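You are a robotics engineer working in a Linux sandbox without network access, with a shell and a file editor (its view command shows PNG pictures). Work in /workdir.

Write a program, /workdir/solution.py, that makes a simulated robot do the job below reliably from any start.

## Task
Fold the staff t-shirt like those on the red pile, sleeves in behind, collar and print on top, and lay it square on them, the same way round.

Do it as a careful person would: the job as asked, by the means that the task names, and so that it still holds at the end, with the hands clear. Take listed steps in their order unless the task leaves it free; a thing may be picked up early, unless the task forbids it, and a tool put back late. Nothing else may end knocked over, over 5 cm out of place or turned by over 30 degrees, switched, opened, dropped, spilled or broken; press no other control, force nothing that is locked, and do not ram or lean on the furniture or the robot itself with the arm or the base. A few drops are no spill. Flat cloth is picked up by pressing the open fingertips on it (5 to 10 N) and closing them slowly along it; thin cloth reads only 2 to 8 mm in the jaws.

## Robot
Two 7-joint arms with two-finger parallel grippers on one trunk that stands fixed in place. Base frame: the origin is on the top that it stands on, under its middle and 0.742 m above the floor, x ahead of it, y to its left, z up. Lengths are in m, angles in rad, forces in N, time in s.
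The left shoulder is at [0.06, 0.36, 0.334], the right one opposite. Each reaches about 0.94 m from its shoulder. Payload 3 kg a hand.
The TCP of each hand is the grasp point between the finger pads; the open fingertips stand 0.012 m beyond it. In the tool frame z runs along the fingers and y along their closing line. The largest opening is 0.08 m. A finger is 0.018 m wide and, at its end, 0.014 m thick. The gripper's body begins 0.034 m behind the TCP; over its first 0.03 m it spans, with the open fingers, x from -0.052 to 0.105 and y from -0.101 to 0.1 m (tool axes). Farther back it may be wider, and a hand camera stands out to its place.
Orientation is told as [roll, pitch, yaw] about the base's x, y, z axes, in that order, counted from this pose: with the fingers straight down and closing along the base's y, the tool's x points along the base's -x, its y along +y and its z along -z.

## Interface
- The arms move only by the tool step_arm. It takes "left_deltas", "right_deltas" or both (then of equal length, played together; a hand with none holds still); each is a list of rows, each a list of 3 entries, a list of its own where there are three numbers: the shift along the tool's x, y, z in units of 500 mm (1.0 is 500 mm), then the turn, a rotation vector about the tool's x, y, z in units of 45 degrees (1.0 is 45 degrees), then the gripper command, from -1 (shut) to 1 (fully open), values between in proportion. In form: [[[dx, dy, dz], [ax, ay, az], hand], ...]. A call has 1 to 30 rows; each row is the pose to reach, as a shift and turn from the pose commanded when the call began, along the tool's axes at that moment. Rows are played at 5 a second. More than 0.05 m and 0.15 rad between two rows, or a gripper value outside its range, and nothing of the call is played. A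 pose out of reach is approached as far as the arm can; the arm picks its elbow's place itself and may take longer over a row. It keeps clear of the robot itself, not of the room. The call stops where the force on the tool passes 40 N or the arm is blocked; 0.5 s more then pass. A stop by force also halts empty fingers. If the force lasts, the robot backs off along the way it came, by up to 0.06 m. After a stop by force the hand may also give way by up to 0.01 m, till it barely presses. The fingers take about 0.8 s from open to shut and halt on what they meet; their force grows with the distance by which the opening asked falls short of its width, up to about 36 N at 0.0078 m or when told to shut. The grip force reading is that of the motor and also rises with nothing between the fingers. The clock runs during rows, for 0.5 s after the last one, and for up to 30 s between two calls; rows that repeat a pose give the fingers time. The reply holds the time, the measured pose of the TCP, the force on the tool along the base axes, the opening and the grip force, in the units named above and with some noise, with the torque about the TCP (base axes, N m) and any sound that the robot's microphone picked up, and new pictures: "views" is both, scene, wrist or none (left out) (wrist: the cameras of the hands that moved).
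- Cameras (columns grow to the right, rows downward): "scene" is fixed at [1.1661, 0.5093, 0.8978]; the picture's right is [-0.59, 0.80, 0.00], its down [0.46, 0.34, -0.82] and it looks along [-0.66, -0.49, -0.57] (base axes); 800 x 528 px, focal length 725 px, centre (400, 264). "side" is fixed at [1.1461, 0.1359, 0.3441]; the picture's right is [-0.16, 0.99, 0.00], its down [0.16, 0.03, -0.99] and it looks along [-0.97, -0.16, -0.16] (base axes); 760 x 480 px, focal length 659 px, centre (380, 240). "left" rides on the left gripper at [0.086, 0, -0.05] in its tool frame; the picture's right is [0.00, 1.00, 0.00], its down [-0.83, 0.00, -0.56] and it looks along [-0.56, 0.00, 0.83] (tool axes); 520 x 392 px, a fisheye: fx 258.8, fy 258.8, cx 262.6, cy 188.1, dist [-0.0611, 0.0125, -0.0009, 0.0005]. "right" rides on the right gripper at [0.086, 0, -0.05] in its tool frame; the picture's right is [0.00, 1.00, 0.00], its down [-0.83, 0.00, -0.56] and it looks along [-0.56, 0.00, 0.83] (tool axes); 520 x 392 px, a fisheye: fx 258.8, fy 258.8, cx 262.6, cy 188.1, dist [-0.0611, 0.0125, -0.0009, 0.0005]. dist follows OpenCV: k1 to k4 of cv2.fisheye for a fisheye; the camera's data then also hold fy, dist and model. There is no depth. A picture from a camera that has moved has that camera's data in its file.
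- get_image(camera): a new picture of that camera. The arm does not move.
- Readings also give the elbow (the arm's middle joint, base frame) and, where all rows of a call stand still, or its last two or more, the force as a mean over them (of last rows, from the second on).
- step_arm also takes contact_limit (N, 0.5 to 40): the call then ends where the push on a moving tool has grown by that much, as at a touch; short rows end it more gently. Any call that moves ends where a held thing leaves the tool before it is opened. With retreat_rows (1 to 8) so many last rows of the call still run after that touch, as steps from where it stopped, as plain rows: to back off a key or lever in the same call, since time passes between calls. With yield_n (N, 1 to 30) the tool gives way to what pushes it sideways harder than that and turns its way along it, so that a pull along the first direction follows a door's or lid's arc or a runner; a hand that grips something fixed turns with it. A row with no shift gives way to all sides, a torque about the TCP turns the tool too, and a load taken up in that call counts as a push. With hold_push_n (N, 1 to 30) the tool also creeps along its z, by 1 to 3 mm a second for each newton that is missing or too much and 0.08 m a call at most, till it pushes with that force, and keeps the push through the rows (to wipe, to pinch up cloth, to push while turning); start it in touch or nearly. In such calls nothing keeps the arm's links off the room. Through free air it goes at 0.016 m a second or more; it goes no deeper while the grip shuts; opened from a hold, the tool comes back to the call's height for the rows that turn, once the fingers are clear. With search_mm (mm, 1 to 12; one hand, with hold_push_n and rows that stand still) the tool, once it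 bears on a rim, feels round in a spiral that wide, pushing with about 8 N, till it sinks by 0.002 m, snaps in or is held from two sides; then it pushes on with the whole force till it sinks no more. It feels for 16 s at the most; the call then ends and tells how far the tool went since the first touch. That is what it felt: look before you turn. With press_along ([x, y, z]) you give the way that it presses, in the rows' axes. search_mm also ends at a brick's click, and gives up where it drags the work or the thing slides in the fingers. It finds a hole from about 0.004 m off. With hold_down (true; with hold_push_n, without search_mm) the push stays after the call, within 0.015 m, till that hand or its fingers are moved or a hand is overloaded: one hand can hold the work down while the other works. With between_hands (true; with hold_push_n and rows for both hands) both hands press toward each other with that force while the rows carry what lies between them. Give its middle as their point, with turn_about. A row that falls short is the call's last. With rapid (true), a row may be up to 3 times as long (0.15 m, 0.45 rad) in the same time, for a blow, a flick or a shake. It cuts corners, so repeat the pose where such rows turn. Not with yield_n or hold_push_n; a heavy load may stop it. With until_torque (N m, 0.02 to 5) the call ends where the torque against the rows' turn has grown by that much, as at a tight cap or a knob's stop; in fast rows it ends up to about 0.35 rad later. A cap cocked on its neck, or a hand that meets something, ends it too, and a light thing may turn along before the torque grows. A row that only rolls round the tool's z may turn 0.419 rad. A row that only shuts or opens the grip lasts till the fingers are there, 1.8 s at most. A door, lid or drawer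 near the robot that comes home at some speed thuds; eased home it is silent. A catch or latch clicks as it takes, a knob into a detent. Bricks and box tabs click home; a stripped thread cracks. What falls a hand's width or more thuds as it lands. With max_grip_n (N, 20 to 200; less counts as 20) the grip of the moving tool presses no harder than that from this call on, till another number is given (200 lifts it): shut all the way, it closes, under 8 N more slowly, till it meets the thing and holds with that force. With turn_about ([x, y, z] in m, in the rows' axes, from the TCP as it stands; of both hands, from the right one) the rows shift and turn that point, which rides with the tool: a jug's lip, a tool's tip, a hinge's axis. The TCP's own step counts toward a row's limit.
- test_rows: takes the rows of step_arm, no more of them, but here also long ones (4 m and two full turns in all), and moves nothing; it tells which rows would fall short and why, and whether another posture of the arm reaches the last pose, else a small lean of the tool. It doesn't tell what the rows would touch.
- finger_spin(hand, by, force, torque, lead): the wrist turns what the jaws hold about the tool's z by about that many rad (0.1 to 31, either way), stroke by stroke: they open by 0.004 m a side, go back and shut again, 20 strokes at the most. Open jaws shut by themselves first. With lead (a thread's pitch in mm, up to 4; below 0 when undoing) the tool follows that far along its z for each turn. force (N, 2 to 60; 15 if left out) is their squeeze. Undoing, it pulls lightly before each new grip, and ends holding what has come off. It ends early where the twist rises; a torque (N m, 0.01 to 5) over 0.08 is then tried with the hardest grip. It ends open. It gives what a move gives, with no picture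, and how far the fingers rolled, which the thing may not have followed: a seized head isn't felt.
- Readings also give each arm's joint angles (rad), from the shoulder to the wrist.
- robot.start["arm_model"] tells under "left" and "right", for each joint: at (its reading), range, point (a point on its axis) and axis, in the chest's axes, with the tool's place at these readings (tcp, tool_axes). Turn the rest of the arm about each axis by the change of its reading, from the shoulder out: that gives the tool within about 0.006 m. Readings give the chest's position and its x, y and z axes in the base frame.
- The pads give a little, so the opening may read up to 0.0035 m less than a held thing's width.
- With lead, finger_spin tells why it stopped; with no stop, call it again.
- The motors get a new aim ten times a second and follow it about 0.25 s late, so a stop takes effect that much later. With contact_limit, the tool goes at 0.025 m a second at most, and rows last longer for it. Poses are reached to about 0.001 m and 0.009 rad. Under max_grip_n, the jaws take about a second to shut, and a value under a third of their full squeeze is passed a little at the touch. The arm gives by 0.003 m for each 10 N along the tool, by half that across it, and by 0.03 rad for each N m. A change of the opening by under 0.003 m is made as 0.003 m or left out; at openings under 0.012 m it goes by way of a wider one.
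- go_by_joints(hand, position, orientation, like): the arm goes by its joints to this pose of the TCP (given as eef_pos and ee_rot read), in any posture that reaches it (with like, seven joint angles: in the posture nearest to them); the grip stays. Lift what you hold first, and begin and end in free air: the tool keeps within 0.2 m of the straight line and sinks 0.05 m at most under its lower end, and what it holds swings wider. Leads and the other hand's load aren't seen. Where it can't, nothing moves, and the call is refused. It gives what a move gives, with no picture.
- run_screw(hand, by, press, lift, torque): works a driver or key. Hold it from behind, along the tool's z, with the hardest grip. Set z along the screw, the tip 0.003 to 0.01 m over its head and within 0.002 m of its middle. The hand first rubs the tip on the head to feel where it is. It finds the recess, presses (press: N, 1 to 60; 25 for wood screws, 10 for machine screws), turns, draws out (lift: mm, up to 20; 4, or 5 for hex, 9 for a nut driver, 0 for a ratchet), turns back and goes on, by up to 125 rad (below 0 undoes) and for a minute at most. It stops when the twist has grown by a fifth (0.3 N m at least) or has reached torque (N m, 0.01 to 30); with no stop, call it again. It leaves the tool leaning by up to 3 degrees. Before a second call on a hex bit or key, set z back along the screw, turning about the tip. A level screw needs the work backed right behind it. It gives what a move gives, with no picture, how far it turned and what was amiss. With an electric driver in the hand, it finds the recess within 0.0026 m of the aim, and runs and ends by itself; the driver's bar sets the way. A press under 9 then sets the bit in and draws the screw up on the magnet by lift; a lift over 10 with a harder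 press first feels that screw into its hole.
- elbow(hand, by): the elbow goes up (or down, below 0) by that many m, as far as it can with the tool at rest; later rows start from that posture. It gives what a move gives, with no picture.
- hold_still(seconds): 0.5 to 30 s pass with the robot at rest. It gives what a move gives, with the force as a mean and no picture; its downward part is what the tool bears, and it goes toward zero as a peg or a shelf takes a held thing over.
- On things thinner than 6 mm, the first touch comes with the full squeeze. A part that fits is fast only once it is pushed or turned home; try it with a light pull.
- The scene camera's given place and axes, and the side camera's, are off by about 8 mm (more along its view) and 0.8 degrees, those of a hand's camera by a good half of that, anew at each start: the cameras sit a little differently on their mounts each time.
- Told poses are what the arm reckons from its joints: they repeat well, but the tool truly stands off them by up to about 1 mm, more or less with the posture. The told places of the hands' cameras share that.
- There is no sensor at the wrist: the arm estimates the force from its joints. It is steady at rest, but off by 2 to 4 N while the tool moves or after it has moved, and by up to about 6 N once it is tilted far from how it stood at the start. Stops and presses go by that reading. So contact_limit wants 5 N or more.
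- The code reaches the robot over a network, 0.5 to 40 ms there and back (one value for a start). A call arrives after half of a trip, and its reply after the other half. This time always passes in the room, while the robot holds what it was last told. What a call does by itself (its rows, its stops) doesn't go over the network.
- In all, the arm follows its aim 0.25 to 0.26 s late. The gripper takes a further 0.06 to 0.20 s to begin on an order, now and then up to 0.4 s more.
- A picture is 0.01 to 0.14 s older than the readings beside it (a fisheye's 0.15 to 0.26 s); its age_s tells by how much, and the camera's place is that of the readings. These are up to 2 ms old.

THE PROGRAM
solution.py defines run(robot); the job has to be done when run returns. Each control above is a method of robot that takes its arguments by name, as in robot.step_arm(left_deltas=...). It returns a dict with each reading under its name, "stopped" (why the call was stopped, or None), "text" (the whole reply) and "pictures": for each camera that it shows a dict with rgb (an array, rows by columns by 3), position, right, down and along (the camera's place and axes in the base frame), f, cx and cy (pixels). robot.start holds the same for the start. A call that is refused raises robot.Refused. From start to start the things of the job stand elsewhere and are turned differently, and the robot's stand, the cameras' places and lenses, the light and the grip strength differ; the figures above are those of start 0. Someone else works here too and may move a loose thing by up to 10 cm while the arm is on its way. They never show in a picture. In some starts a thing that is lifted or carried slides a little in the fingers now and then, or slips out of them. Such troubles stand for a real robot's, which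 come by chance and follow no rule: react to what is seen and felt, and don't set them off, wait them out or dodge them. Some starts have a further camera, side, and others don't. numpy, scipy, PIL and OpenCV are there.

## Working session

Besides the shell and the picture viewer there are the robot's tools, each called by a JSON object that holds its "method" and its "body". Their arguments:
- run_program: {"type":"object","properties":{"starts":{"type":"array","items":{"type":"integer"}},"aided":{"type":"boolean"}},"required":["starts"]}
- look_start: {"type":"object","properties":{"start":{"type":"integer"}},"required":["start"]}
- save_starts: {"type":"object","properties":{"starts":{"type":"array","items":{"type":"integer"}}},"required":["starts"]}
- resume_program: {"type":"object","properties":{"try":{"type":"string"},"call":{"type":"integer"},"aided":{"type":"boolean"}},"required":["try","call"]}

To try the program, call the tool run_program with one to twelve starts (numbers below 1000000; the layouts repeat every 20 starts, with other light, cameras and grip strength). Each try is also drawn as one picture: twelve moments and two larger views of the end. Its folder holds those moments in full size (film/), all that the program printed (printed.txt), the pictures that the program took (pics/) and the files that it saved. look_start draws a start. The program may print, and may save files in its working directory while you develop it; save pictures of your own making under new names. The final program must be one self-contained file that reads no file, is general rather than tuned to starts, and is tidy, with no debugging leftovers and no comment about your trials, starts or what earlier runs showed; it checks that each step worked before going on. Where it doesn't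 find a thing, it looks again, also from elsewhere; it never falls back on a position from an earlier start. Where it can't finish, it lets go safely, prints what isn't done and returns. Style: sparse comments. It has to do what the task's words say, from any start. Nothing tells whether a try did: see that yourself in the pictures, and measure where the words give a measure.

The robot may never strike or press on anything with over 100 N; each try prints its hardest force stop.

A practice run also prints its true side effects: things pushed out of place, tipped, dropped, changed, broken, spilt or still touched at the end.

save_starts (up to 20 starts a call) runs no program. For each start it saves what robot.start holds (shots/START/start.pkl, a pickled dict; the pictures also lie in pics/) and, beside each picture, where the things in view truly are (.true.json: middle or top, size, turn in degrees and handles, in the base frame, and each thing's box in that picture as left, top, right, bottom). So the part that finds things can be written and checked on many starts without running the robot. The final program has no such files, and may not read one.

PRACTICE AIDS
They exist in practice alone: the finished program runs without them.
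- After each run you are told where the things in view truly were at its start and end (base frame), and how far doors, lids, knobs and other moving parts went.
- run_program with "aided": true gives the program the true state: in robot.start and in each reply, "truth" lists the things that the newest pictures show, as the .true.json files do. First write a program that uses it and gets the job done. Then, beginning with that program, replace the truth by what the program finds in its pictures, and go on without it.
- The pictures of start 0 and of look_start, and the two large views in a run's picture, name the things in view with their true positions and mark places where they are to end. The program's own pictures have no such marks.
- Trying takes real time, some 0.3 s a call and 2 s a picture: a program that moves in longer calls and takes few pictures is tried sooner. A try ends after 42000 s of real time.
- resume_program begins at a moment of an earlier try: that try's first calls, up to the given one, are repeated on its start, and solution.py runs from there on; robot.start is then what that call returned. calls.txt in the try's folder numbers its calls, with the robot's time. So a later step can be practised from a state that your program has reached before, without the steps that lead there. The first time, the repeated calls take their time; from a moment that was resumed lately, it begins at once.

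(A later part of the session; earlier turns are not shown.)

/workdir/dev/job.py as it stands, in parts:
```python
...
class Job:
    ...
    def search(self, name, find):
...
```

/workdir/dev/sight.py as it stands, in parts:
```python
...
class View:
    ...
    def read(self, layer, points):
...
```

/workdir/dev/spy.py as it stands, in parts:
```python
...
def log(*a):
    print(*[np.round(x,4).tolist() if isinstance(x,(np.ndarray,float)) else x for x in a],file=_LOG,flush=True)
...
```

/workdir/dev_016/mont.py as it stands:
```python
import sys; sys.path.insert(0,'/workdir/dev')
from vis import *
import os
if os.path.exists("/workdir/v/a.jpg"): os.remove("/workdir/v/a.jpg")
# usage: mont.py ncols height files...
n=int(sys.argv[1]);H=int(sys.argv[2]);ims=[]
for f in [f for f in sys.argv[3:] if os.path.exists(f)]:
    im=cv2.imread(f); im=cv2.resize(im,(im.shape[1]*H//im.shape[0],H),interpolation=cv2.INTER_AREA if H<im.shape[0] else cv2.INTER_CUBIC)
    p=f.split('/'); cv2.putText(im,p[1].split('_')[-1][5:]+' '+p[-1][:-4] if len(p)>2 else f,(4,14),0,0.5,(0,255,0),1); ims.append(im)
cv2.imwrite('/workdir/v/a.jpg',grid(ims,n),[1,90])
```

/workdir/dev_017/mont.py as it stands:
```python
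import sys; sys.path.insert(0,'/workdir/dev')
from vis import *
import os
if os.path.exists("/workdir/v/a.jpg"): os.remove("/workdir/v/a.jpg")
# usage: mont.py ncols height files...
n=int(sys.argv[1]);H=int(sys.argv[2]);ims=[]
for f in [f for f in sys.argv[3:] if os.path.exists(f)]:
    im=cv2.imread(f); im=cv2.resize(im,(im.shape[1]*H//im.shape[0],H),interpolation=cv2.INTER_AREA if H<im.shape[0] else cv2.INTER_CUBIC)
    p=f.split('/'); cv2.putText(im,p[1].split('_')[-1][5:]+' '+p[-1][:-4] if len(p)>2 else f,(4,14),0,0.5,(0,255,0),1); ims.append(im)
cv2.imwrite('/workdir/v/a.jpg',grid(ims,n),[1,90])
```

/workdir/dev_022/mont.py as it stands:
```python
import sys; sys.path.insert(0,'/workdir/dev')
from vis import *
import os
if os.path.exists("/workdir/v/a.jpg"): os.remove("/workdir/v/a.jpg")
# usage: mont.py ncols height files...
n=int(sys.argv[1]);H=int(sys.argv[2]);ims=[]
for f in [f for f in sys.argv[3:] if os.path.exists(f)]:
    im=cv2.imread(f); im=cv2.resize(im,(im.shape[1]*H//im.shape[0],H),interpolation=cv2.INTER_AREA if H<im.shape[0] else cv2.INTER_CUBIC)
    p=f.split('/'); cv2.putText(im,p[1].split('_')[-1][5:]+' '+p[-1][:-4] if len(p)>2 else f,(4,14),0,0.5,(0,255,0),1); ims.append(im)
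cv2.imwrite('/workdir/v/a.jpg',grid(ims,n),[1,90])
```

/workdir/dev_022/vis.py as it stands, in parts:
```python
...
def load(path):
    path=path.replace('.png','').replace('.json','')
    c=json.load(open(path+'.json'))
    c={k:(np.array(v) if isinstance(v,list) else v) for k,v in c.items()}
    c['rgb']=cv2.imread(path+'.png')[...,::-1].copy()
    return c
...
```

View /workdir/v/b.jpg

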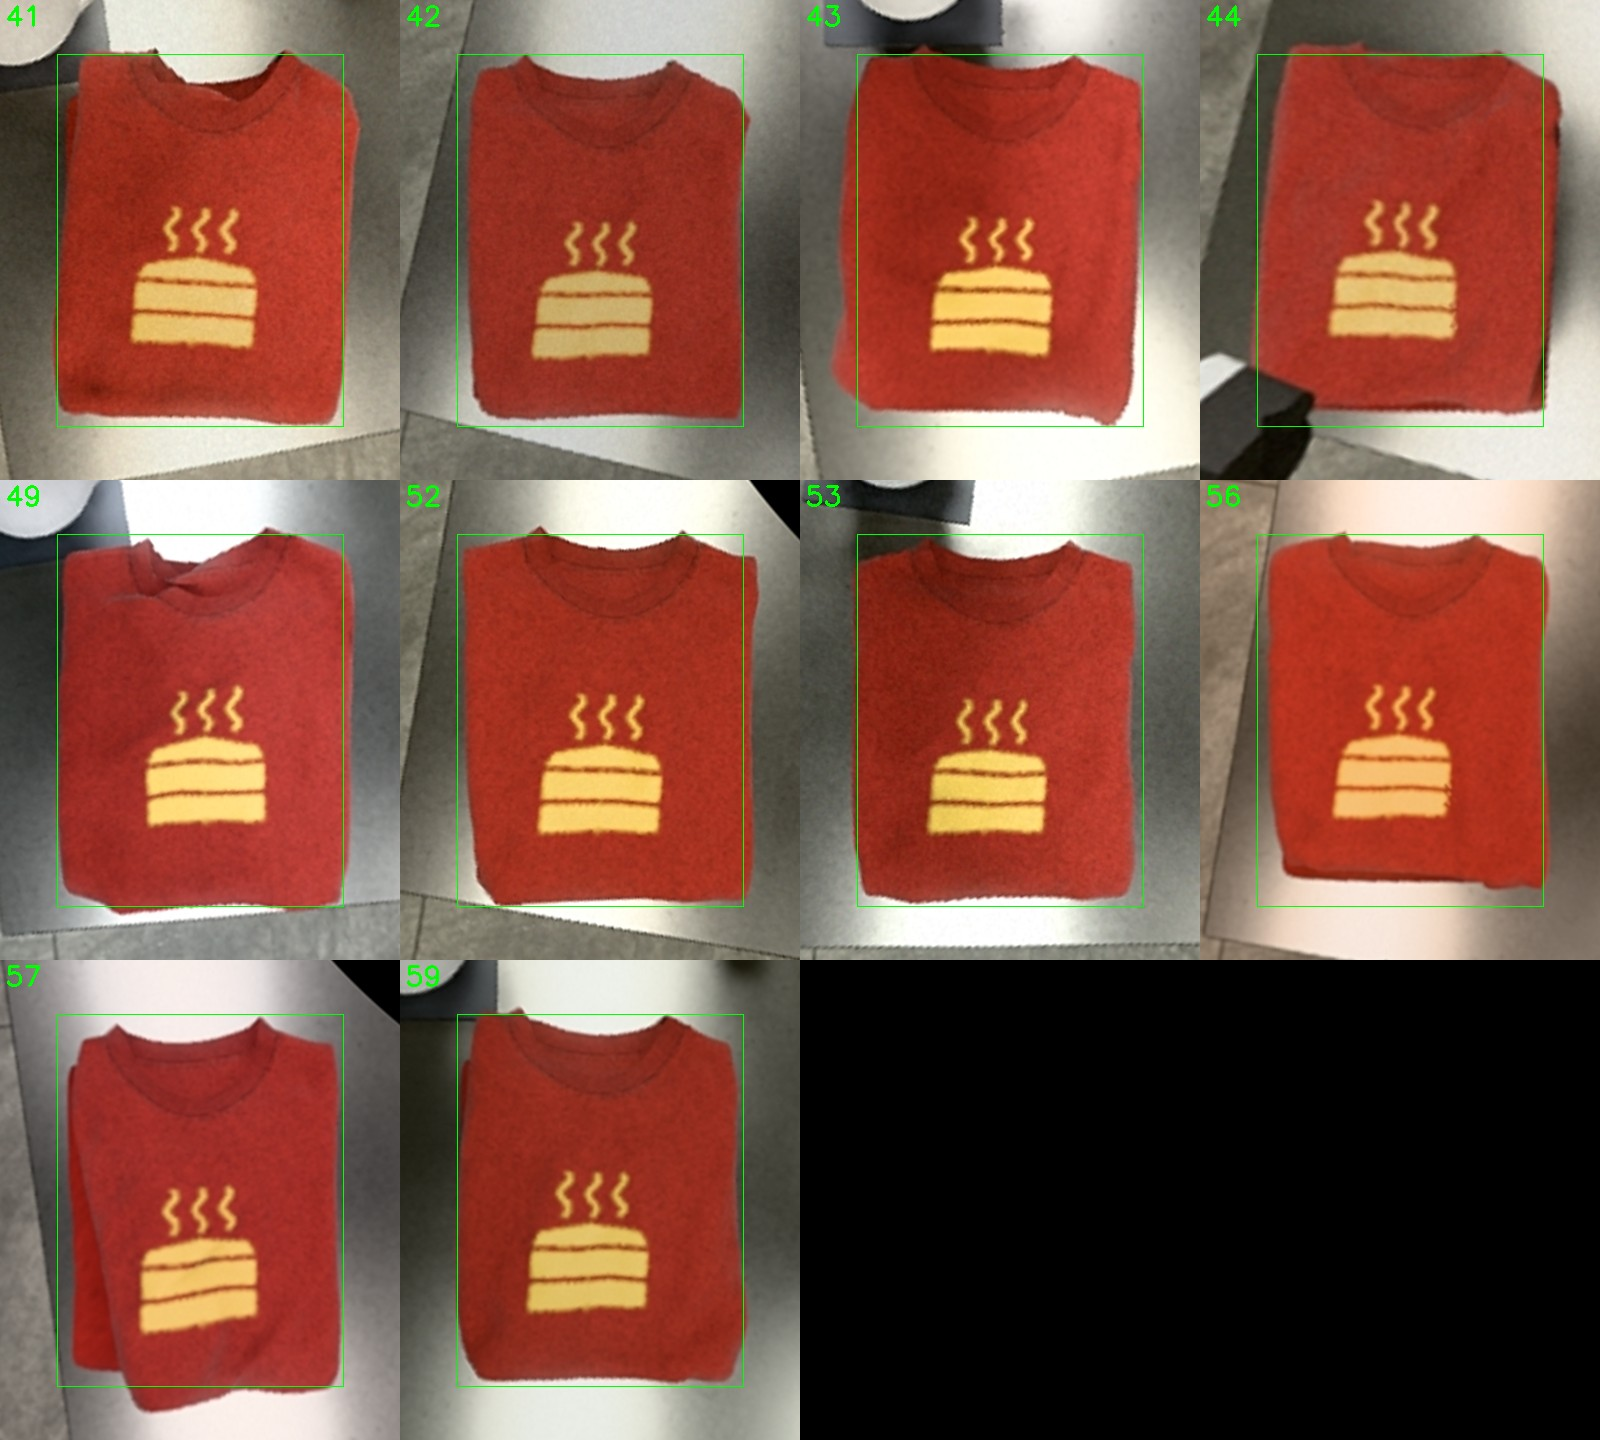

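View /workdir/v/a.jpg

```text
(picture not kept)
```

```bash
cd /workdir; cat dev/tr.py | head -30; for s in 57 41 49; do grep -E '^# [0-9]+ (fold_shirt/lay_on|lay_on|follow)' runs/024_start$s/log.txt | cut -c1-150; done
```

```text
# tr.py run fnpattern starts...: truth keypoints after the matching calls
import sys,re,ast,numpy as np
def cm(p): return '('+','.join(str(int(round(x*100))) for x in p)+')'
for s in sys.argv[3:]:
    print('==',s); cur=None
    for l in open(f'runs/{sys.argv[1]}_start{s}/log.txt'):
        m=re.match(r'# (\d+) (\S+)',l)
        if m: cur=l if re.search(sys.argv[2],m[2]) else None
        elif cur and l.startswith('   truth'):
            t=ast.literal_eval(l[9:]); hs=' '.join(h+cm(ast.literal_eval(p))+f'w{float(w)*1000:.0f}' for h,p,w in re.findall(r'([lr])(\[.*?\]) w([\d.]+)',cur))
            print(cur.split()[1],hs,*[n+cm(c) for n,c in zip(('H0','H1','S2','S3'),t['own_corners'])],'N'+cm(t['neck']))
# 74 fold_shirt/lay_on_pile t 227.0 l[0.513, 0.048, 0.329] w0.0068 r[0.384, -0.171, 0.329] w0.0065 ['scene']  
# 75 fold_shirt/lay_on_pile t 231.1 l[0.586, -0.087, 0.569] w0.0068 r[0.396, -0.254, 0.569] w0.0065 ['scene', 'right', 'left']  
# 76 follow_pile/photograph t 232.0 r[0.396, -0.254, 0.569] w0.0065 ['scene', 'right']  
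# 77 fold_shirt/lay_on_pile t 233.6 l[0.639, -0.146, 0.569] w0.0068 r[0.448, -0.314, 0.569] w0.0065   
# 78 fold_shirt/lay_on_pile t 235.6 l[0.682, -0.195, 0.543] w0.0068 r[0.491, -0.363, 0.543] w0.0065   
# 79 fold_shirt/lay_on_pile t 239.2 l[0.737, -0.269, 0.319] w0.0068 r[0.648, -0.534, 0.318] w0.007 ['scene', 'right', 'left']  
# 80 fold_shirt/lay_on_pile t 243.6 l[0.662, -0.175, 0.059] w0.0067 r[0.471, -0.343, 0.059] w0.0065 ['scene', 'right', 'left']  
# 81 fold_shirt/lay_on_pile t 244.7 l[0.662, -0.175, 0.059] w0.0348 r[0.471, -0.343, 0.059] w0.0355   
# 82 fold_shirt/lay_on_pile t 246.0 l[0.649, -0.125, 0.106] w0.0348 r[0.46, -0.303, 0.115] w0.0355   
# 77 fold_shirt/lay_on_pile t 223.8 l[0.54, 0.076, 0.337] w0.0063 r[0.293, 0.077, 0.336] w0.0066 ['scene']  
# 78 fold_shirt/lay_on_pile t 226.5 l[0.544, 0.025, 0.577] w0.0063 r[0.298, 0.062, 0.576] w0.0066 ['scene', 'right', 'left']  
# 79 follow_pile/photograph t 227.5 r[0.298, 0.062, 0.576] w0.0066 ['scene', 'right']  
# 80 fold_shirt/lay_on_pile t 229.0 l[0.533, -0.054, 0.578] w0.0063 r[0.285, -0.017, 0.577] w0.0066   
# 81 lay_on_pile/raise_elbows t 230.2 r[0.286, -0.017, 0.577] w0.0066   ['right hand out of reach, approached as far as the arm can: row 1']
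# 82 fold_shirt/lay_on_pile t 232.2 l[0.522, -0.118, 0.552] w0.0063 r[0.276, -0.081, 0.552] w0.0066   
# 83 fold_shirt/lay_on_pile t 235.9 l[0.484, -0.351, 0.329] w0.0063 r[0.24, -0.315, 0.329] w0.0066 ['scene', 'right', 'left']  
# 84 fold_shirt/lay_on_pile t 240.5 l[0.522, -0.093, 0.068] w0.0063 r[0.28, -0.057, 0.068] w0.0066 ['scene', 'right', 'left']  
# 85 fold_shirt/lay_on_pile t 241.7 l[0.522, -0.093, 0.068] w0.0353 r[0.28, -0.057, 0.068] w0.0347   
# 86 fold_shirt/lay_on_pile t 243.0 l[0.556, -0.052, 0.114] w0.0353 r[0.278, -0.037, 0.134] w0.0347   
# 77 fold_shirt/lay_on_pile t 226.3 l[0.58, 0.142, 0.333] w0.0065 r[0.332, 0.169, 0.332] w0.0062 ['scene']  
# 78 fold_shirt/lay_on_pile t 230.7 l[0.549, 0.003, 0.573] w0.0065 r[0.302, 0.039, 0.571] w0.0049 ['scene', 'right', 'left']  
# 79 follow_pile/photograph t 231.7 r[0.302, 0.039, 0.572] w0.0049 ['scene', 'right']  
# 80 fold_shirt/lay_on_pile t 233.4 l[0.536, -0.076, 0.573] w0.0065 r[0.29, -0.039, 0.572] w0.0049   
# 81 lay_on_pile/raise_elbows t 234.8 r[0.29, -0.039, 0.572] w0.0049   ['right hand out of reach, approached as far as the arm can: row 1']
# 82 fold_shirt/lay_on_pile t 236.8 l[0.526, -0.14, 0.549] w0.0065 r[0.28, -0.103, 0.547] w0.0049   
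# 83 fold_shirt/lay_on_pile t 240.4 l[0.488, -0.373, 0.324] w0.0065 r[0.242, -0.336, 0.322] w0.0049 ['scene', 'right', 'left']  
# 84 fold_shirt/lay_on_pile t 245.1 l[0.529, -0.114, 0.064] w0.0065 r[0.282, -0.078, 0.063] w0.0047 ['scene', 'right', 'left']  
# 85 fold_shirt/lay_on_pile t 246.2 l[0.529, -0.114, 0.064] w0.0354 r[0.282, -0.077, 0.062] w0.0348   
# 86 fold_shirt/lay_on_pile t 247.5 l[0.558, -0.08, 0.117] w0.0354 r[0.278, -0.057, 0.129] w0.0348   
```

```bash
cd /workdir; python3 dev/tr.py 024 'lay_on|press_and|pat_c' 41 49 57 | grep -v 'w50 H' | cut -c1-140; a=runs/024_start41; b=runs/024_start49; c=runs/024_start57; python3 dev/mont.py 4 340 $a/c077_scene.png $a/c078_right.png $a/c083_right.png $a/c084_right.png $b/c077_scene.png $b/c078_right.png $b/c083_right.png $b/c084_right.png $c/c075_scene.png $c/c079_left.png $c/c079_right.png $c/c080_left.png
```

```text
== 41
75 r(30,22,2)w7 H0(24,-13,4) H1(28,29,0) S2(32,28,0) S3(38,-14,5) N(21,10,0)
76 l(54,22,2)w7 H0(25,-13,4) H1(28,29,0) S2(32,28,0) S3(38,-13,4) N(21,11,0)
77 l(54,8,34)w6 r(29,8,34)w7 H0(26,-9,4) H1(28,8,24) S2(32,8,15) S3(39,-9,4) N(22,7,20)
78 l(54,2,58)w6 r(30,6,58)w7 H0(30,11,19) H1(29,8,48) S2(33,7,39) S3(35,6,10) N(22,7,44)
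80 l(53,-5,58)w6 r(28,-2,58)w7 H0(28,0,19) H1(27,-1,48) S2(32,-2,39) S3(32,-8,10) N(21,0,45)
81 r(29,-2,58)w7 H0(28,2,19) H1(27,0,48) S2(32,0,39) S3(31,-5,10) N(21,1,45)
82 l(52,-12,55)w6 r(28,-8,55)w7 H0(28,-3,17) H1(26,-7,46) S2(31,-6,36) S3(31,-10,8) N(20,-5,42)
83 l(48,-35,33)w6 r(24,-32,33)w7 H0(25,-17,5) H1(22,-31,24) S2(26,-30,15) S3(32,-12,4) N(16,-28,22)
84 l(52,-9,7)w6 r(28,-6,7)w7 H0(25,-17,4) H1(25,-13,4) S2(28,-22,5) S3(32,-12,4) N(22,-17,4)
85 l(52,-9,7)w35 r(28,-6,7)w35 H0(25,-17,4) H1(25,-13,4) S2(28,-22,5) S3(32,-12,4) N(22,-17,4)
86 l(56,-5,11)w35 r(28,-4,13)w35 H0(25,-17,4) H1(25,-13,4) S2(28,-22,5) S3(32,-12,4) N(22,-17,4)
87 l(36,69,36)w80 r(36,-69,36)w80 H0(25,-17,4) H1(25,-13,4) S2(28,-22,5) S3(32,-12,4) N(22,-17,4)
89 r(27,-6,10)w80 H0(25,-17,4) H1(25,-13,4) S2(28,-22,5) S3(32,-12,4) N(22,-17,4)
== 49
75 r(35,31,1)w6 H0(28,-3,0) H1(37,36,0) S2(38,37,1) S3(35,-4,0) N(25,22,0)
76 l(60,28,2)w7 H0(30,-3,0) H1(37,36,0) S2(39,37,1) S3(36,-4,0) N(25,22,0)
77 l(58,14,33)w6 r(33,17,33)w6 H0(32,9,0) H1(35,18,23) S2(36,20,15) S3(39,7,0) N(27,20,19)
78 l(55,0,57)w6 r(30,4,57)w5 H0(33,9,20) H1(32,6,47) S2(34,6,39) S3(36,1,9) N(24,8,43)
80 l(54,-8,57)w6 r(29,-4,57)w5 H0(30,-3,20) H1(31,-3,46) S2(32,-2,39) S3(33,-12,10) N(23,0,44)
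81 r(29,-4,57)w5 H0(30,-1,20) H1(31,-3,46) S2(32,-2,39) S3(33,-8,9) N(23,0,44)
82 l(53,-14,55)w6 r(28,-10,55)w5 H0(30,-6,18) H1(30,-9,44) S2(32,-8,37) S3(33,-12,7) N(22,-8,41)
83 l(49,-37,32)w6 r(24,-34,32)w5 H0(28,-21,4) H1(26,-33,21) S2(27,-33,14) S3(32,-15,4) N(16,-32,19)
84 l(53,-11,6)w6 r(28,-8,6)w5 H0(28,-21,4) H1(29,-17,5) S2(28,-23,5) S3(32,-15,4) N(20,-19,4)
85 l(53,-11,6)w35 r(28,-8,6)w35 H0(28,-21,4) H1(29,-17,5) S2(28,-23,5) S3(32,-15,4) N(20,-19,4)
86 l(56,-8,12)w35 r(28,-6,13)w35 H0(28,-21,4) H1(29,-17,5) S2(28,-23,5) S3(32,-15,4) N(20,-19,4)
87 l(36,69,36)w80 r(36,-69,36)w80 H0(28,-21,4) H1(29,-17,5) S2(28,-23,5) S3(32,-15,4) N(20,-19,4)
89 r(27,-8,10)w80 H0(28,-21,4) H1(29,-17,5) S2(28,-23,5) S3(32,-15,4) N(20,-19,4)
104 r(40,-32,6)w7 H0(28,-21,4) H1(29,-17,5) S2(29,-24,5) S3(32,-15,4) N(20,-21,4)
== 57
72 r(26,-10,1)w7 H0(55,-23,0) H1(20,-7,0) S2(23,-3,0) S3(59,-19,0) N(32,-22,0)
73 l(39,12,1)w7 H0(55,-23,0) H1(21,-7,0) S2(24,-3,0) S3(59,-18,0) N(32,-22,0)
74 l(51,5,33)w7 r(38,-17,33)w6 H0(46,-19,0) H1(39,-17,24) S2(40,-13,14) S3(52,-14,0) N(34,-23,20)
75 l(59,-9,57)w7 r(40,-25,57)w6 H0(37,-23,18) H1(40,-25,47) S2(42,-22,38) S3(47,-28,10) N(33,-29,44)
77 l(64,-15,57)w7 r(45,-31,57)w6 H0(45,-30,18) H1(46,-32,47) S2(49,-29,38) S3(55,-36,10) N(39,-37,44)
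78 l(68,-20,54)w7 r(49,-36,54)w6 H0(46,-30,16) H1(49,-36,45) S2(52,-32,35) S3(55,-34,7) N(42,-40,41)
79 l(74,-27,32)w7 r(65,-53,32)w7 H0(54,-41,4) H1(64,-51,23) S2(66,-47,13) S3(58,-38,3) N(60,-59,18)
80 l(66,-18,6)w7 r(47,-34,6)w6 H0(54,-41,4) H1(52,-38,4) S2(62,-44,6) S3(58,-38,3) N(50,-49,4)
81 l(66,-18,6)w35 r(47,-34,6)w36 H0(54,-41,3) H1(52,-38,4) S2(62,-44,6) S3(58,-38,3) N(51,-49,4)
82 l(65,-12,11)w35 r(46,-30,12)w36 H0(54,-41,4) H1(52,-38,4) S2(62,-44,6) S3(58,-38,3) N(51,-49,4)
83 l(36,69,36)w80 r(36,-69,36)w80 H0(54,-41,4) H1(52,-38,4) S2(62,-44,6) S3(58,-38,3) N(51,-49,4)
85 r(47,-35,9)w80 H0(54,-41,4) H1(52,-38,4) S2(62,-44,6) S3(58,-38,3) N(51,-49,4)
103 r(73,-41,5)w2 H0(54,-41,4) H1(53,-39,4) S2(63,-44,5) S3(58,-38,3) N(52,-50,4)
105 r(73,-41,5)w2 H0(54,-41,4) H1(53,-39,4) S2(62,-44,5) S3(58,-38,3) N(52,-50,4)
```

View /workdir/v/a.jpg

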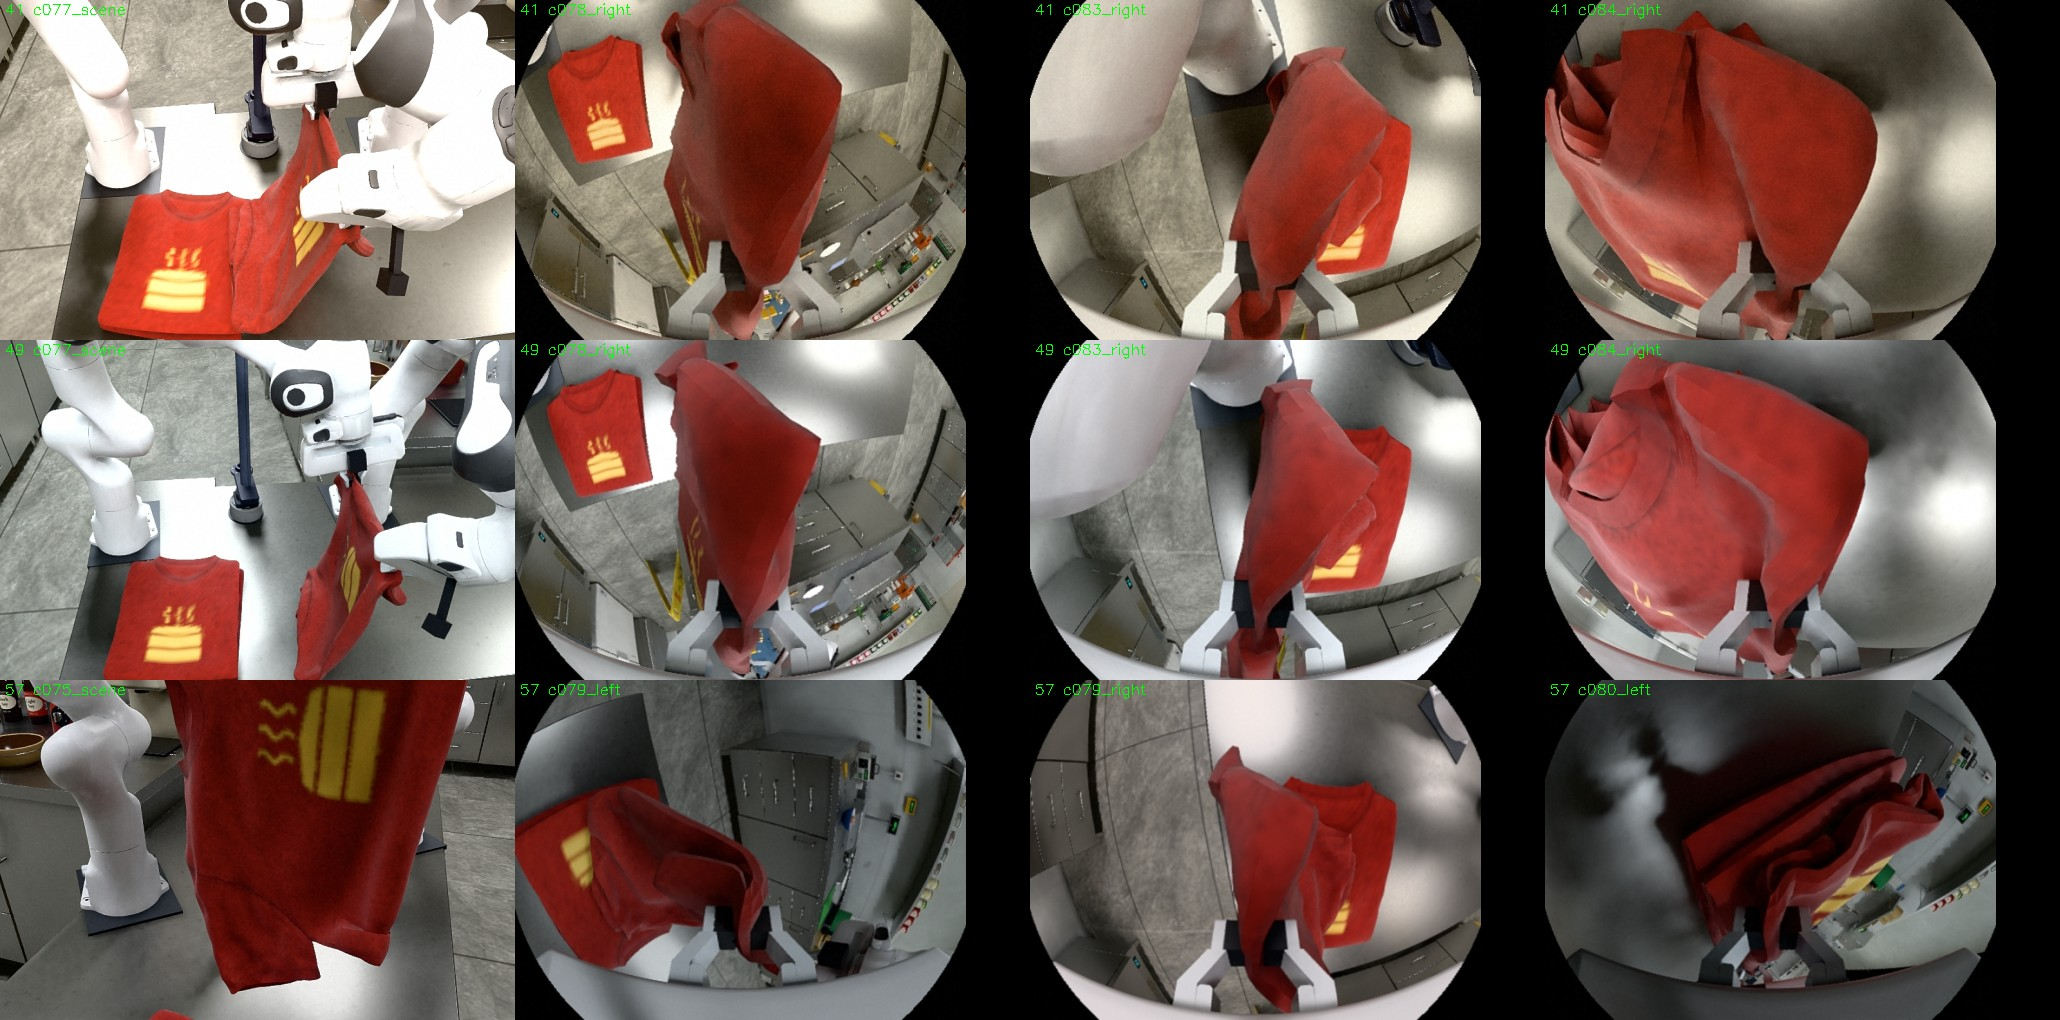

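{"method": "save_starts", "body": {"starts": [62,64,65,67,70,72,74,76,77,78,82,84,85,87,90,92,94,96,97,98]}}

```text
shots/62: start.pkl, pics/000_scene.true.json, pics/000_right.true.json, pics/000_left.true.json, pics/000_side.true.json
shots/64: start.pkl, pics/000_scene.true.json, pics/000_right.true.json, pics/000_left.true.json, pics/000_side.true.json
shots/65: start.pkl, pics/000_scene.true.json, pics/000_right.true.json, pics/000_left.true.json, pics/000_side.true.json
shots/67: start.pkl, pics/000_scene.true.json, pics/000_right.true.json, pics/000_left.true.json, pics/000_side.true.json
shots/70: start.pkl, pics/000_scene.true.json, pics/000_right.true.json, pics/000_left.true.json, pics/000_side.true.json
shots/72: start.pkl, pics/000_scene.true.json, pics/000_right.true.json, pics/000_left.true.json, pics/000_side.true.json
shots/74: start.pkl, pics/000_scene.true.json, pics/000_right.true.json, pics/000_left.true.json, pics/000_side.true.json
shots/76: start.pkl, pics/000_scene.true.json, pics/000_right.true.json, pics/000_left.true.json, pics/000_side.true.json
shots/77: start.pkl, pics/000_scene.true.json, pics/000_right.true.json, pics/000_left.true.json, pics/000_side.true.json
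shots/78: start.pkl, pics/000_scene.true.json, pics/000_right.true.json, pics/000_left.true.json, pics/000_side.true.json
shots/82: start.pkl, pics/000_scene.true.json, pics/000_right.true.json, pics/000_left.true.json, pics/000_side.true.json
shots/84: start.pkl, pics/000_scene.true.json, pics/000_right.true.json, pics/000_left.true.json, pics/000_side.true.json
shots/85: start.pkl, pics/000_scene.true.json, pics/000_right.true.json, pics/000_left.true.json, pics/000_side.true.json
shots/87: start.pkl, pics/000_scene.true.json, pics/000_right.true.json, pics/000_left.true.json, pics/000_side.true.json
shots/90: start.pkl, pics/000_scene.true.json, pics/000_right.true.json, pics/000_left.true.json, pics/000_side.true.json
shots/92: start.pkl, pics/000_scene.true.json, pics/000_right.true.json, pics/000_left.true.json, pics/000_side.true.json
shots/94: start.pkl, pics/000_scene.true.json, pics/000_right.true.json, pics/000_left.true.json, pics/000_side.true.json
shots/96: start.pkl, pics/000_scene.true.json, pics/000_right.true.json, pics/000_left.true.json, pics/000_side.true.json
shots/97: start.pkl, pics/000_scene.true.json, pics/000_right.true.json, pics/000_left.true.json, pics/000_side.true.json
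shots/98: start.pkl, pics/000_scene.true.json, pics/000_right.true.json, pics/000_left.true.json, pics/000_side.true.json
```

{"method": "save_starts", "body": {"starts": [60,61,63,66,68,69,71,73,75,79,80,81,83,86,88,89,91,93,117,137]}}

```text
shots/60: start.pkl, pics/000_scene.true.json, pics/000_right.true.json, pics/000_left.true.json, pics/000_side.true.json
shots/61: start.pkl, pics/000_scene.true.json, pics/000_right.true.json, pics/000_left.true.json, pics/000_side.true.json
shots/63: start.pkl, pics/000_scene.true.json, pics/000_right.true.json, pics/000_left.true.json, pics/000_side.true.json
shots/66: start.pkl, pics/000_scene.true.json, pics/000_right.true.json, pics/000_left.true.json, pics/000_side.true.json
shots/68: start.pkl, pics/000_scene.true.json, pics/000_right.true.json, pics/000_left.true.json, pics/000_side.true.json
shots/69: start.pkl, pics/000_scene.true.json, pics/000_right.true.json, pics/000_left.true.json, pics/000_side.true.json
shots/71: start.pkl, pics/000_scene.true.json, pics/000_right.true.json, pics/000_left.true.json, pics/000_side.true.json
shots/73: start.pkl, pics/000_scene.true.json, pics/000_right.true.json, pics/000_left.true.json, pics/000_side.true.json
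shots/75: start.pkl, pics/000_scene.true.json, pics/000_right.true.json, pics/000_left.true.json, pics/000_side.true.json
shots/79: start.pkl, pics/000_scene.true.json, pics/000_right.true.json, pics/000_left.true.json, pics/000_side.true.json
shots/80: start.pkl, pics/000_scene.true.json, pics/000_right.true.json, pics/000_left.true.json, pics/000_side.true.json
shots/81: start.pkl, pics/000_scene.true.json, pics/000_right.true.json, pics/000_left.true.json, pics/000_side.true.json
shots/83: start.pkl, pics/000_scene.true.json, pics/000_right.true.json, pics/000_left.true.json, pics/000_side.true.json
shots/86: start.pkl, pics/000_scene.true.json, pics/000_right.true.json, pics/000_left.true.json, pics/000_side.true.json
shots/88: start.pkl, pics/000_scene.true.json, pics/000_right.true.json, pics/000_left.true.json, pics/000_side.true.json
shots/89: start.pkl, pics/000_scene.true.json, pics/000_right.true.json, pics/000_left.true.json, pics/000_side.true.json
shots/91: start.pkl, pics/000_scene.true.json, pics/000_right.true.json, pics/000_left.true.json, pics/000_side.true.json
shots/93: start.pkl, pics/000_scene.true.json, pics/000_right.true.json, pics/000_left.true.json, pics/000_side.true.json
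shots/117: start.pkl, pics/000_scene.true.json, pics/000_right.true.json, pics/000_left.true.json, pics/000_side.true.json
shots/137: start.pkl, pics/000_scene.true.json, pics/000_right.true.json, pics/000_left.true.json, pics/000_side.true.json
```

```bash
cd /workdir; cat > dev/lay.py <<'E'
import json,glob,re,numpy as np,collections
D=collections.defaultdict(list)
def add(s,c,yaw):
    a=np.radians(yaw-90); A=np.array([np.cos(a),np.sin(a)]); l=np.array([-A[1],A[0]])
    p=np.array(c[:2])+.147*A-.14*l; n=np.array(c[:2])-.19*A-.1*l
    D[s%20].append(f"{s}:({c[0]:.2f},{c[1]:.2f},{yaw-90:.0f}) R{np.linalg.norm(p-[.06,.36]):.2f} c{np.linalg.norm(n-[.06,-.36]):.2f}")
for d in sorted(glob.glob('shots/*'),key=lambda d:int(d[6:])):
    T=[t for f in glob.glob(d+'/pics/*.true.json') for t in json.load(open(f))['things'] if t['name'].startswith('folded') and t['centre'][2]>.015]
    if T: add(int(d[6:]),T[0]['centre'],T[0]['yaw'])
for d in glob.glob('runs/02[24]_start*'):
    m=re.search(r'pile (\{.*\})',open(d+'/log.txt').read())
    if m: P=eval(m[1]); add(int(d.split('start')[1]),P['centre'],P['yaw'])
for k in sorted(D):
    seen={}
    for e in D[k]: s,v=e.split(':'); seen.setdefault(v,[]).append(s)
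    print(k,*[','.join(s)+v for v,s in seen.items()],sep=' | ')
E
python3 dev/lay.py
```

```text
0 | 0,60,80(0.40,-0.14,17) R0.79 c0.20
1 | 1,61,81,41(0.35,-0.19,-8) R0.82 c0.13
2 | 2,62,82,42(0.55,-0.28,63) R0.88 c0.51
3 | 3,43(0.36,-0.27,-1) R0.89 c0.11 | 63,83(0.34,-0.17,-1) R0.79 c0.13
4 | 4,64,84,44(0.51,-0.33,55) R0.92 c0.46
5 | 5,65,85,45(0.56,-0.36,42) R1.01 c0.47
6 | 6,66,86(0.38,-0.17,13) R0.80 c0.17
7 | 7(0.58,-0.36,65) R0.96 c0.57 | 67,87(0.58,-0.36,64) R0.96 c0.57
8 | 8,68,88,48(0.40,-0.30,-1) R0.94 c0.15
9 | 9,69,89,49(0.35,-0.21,-9) R0.85 c0.12
10 | 10,70,90(0.54,-0.33,46) R0.96 c0.45
11 | 11,91(0.38,-0.16,15) R0.80 c0.17
12 | 12,72,92,52(0.59,-0.19,65) R0.87 c0.55
13 | 13,93(0.36,-0.10,8) R0.74 c0.18 | 73,53(0.37,-0.20,8) R0.83 c0.14
14 | 14,74,94(0.53,-0.28,57) R0.89 c0.47
15 | 15,75(0.33,-0.14,27) R0.73 c0.15
16 | 16,76,96,56(0.56,-0.23,67) R0.85 c0.52
17 | 17,97(0.52,-0.35,41) R0.97 c0.42 | 77,117,137,57(0.62,-0.38,41) R1.07 c0.53
18 | 18,78,98(0.52,-0.31,38) R0.95 c0.39
19 | 19,79,59(0.36,-0.15,0) R0.79 c0.15
```

```bash
cd /workdir; a=runs/024_start41; b=runs/024_start49; c=runs/024_start43; for f in "$a 8[234]" "$b 8[234]" "$c 8[123]"; do set -- $f; grep -A1 -E "^# $2 " $1/log.txt | grep state | cut -c70-150; done; python3 dev/tr.py 024 'lay_on' 43 53 59 | grep -E '==|,3[0-9]\)w. r|,6\)w. r' | cut -c1-140;  python3 dev/mont.py 3 420 $a/c083_scene.png $b/c083_scene.png $c/c082_scene.png $a/c083_left.png $b/c083_left.png $c/c082_right.png
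```

```text
, -1.7]) ([-1.47, 0.806, 2.71, 2.157, -0.394, 1.618, 1.459], [-0.8, 1.4, 0.1]) re
.7, -0.6]) ([-1.871, 1.459, 2.32, 2.765, -0.478, 1.916, 1.241], [2.0, -1.4, 1.5])
0.4, 0.0]) ([-0.237, 0.522, 1.127, 2.562, -0.96, 0.873, 1.876], [-2.7, 0.9, -0.8]
.4, 2.2]) ([-1.536, 0.888, 2.779, 2.257, -0.497, 1.583, 1.466], [-0.4, 0.0, 0.7])
 -0.1, 0.9]) ([-2.002, 1.527, 2.393, 2.836, -0.559, 1.899, 1.141], [1.8, 1.2, -0.
7, 1.3]) ([-0.175, 0.398, 1.037, 2.628, -0.935, 0.761, 1.854], [-0.6, -1.9, 2.6])
-0.2, -0.2]) ([0.468, -0.752, 0.129, 2.169, 0.154, 1.808, 0.632], [1.5, 1.0, -1.1
-0.9, -1.6]) ([0.286, -0.918, -0.435, 2.768, -0.209, 1.662, 0.152], [1.6, 2.0, -0
-2.5, -1.3]) ([0.709, 0.147, 0.138, 2.735, -0.279, 0.679, 1.15], [0.2, -1.4, -0.6
== 43
77 l(53,0,33)w7 r(30,-10,33)w7 H0(34,-27,3) H1(29,-11,24) S2(34,-7,15) S3(45,-19,4) N(25,-15,20)
82 l(51,-41,32)w7 r(26,-40,32)w7 H0(24,-27,4) H1(25,-40,23) S2(31,-39,14) S3(32,-24,4) N(19,-38,19)
83 l(52,-15,6)w7 r(27,-14,6)w6 H0(25,-26,3) H1(26,-22,4) S2(32,-30,5) S3(32,-24,3) N(19,-26,3)
== 53
76 l(50,6,33)w6 r(28,-4,33)w8 H0(32,-21,4) H1(27,-4,24) S2(32,1,14) S3(43,-12,4) N(22,-8,20)
82 l(54,-32,32)w6 r(31,-35,32)w8 H0(26,-23,4) H1(29,-34,23) S2(35,-32,13) S3(31,-16,4) N(22,-37,20)
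83 l(51,-6,6)w6 r(27,-9,6)w8 H0(26,-23,4) H1(27,-18,4) S2(33,-23,5) S3(31,-16,4) N(21,-22,4)
== 59
76 l(62,9,33)w7 r(36,13,33)w7 H0(31,3,0) H1(37,14,25) S2(44,14,16) S3(42,-3,4) N(30,14,19)
82 l(52,-29,32)w6 r(26,-29,32)w7 H0(24,-15,4) H1(26,-28,24) S2(33,-28,15) S3(31,-11,3) N(18,-27,19)
83 l(52,-3,6)w6 r(26,-3,6)w7 H0(24,-14,4) H1(26,-10,4) S2(33,-19,5) S3(32,-11,3) N(19,-16,4)
```

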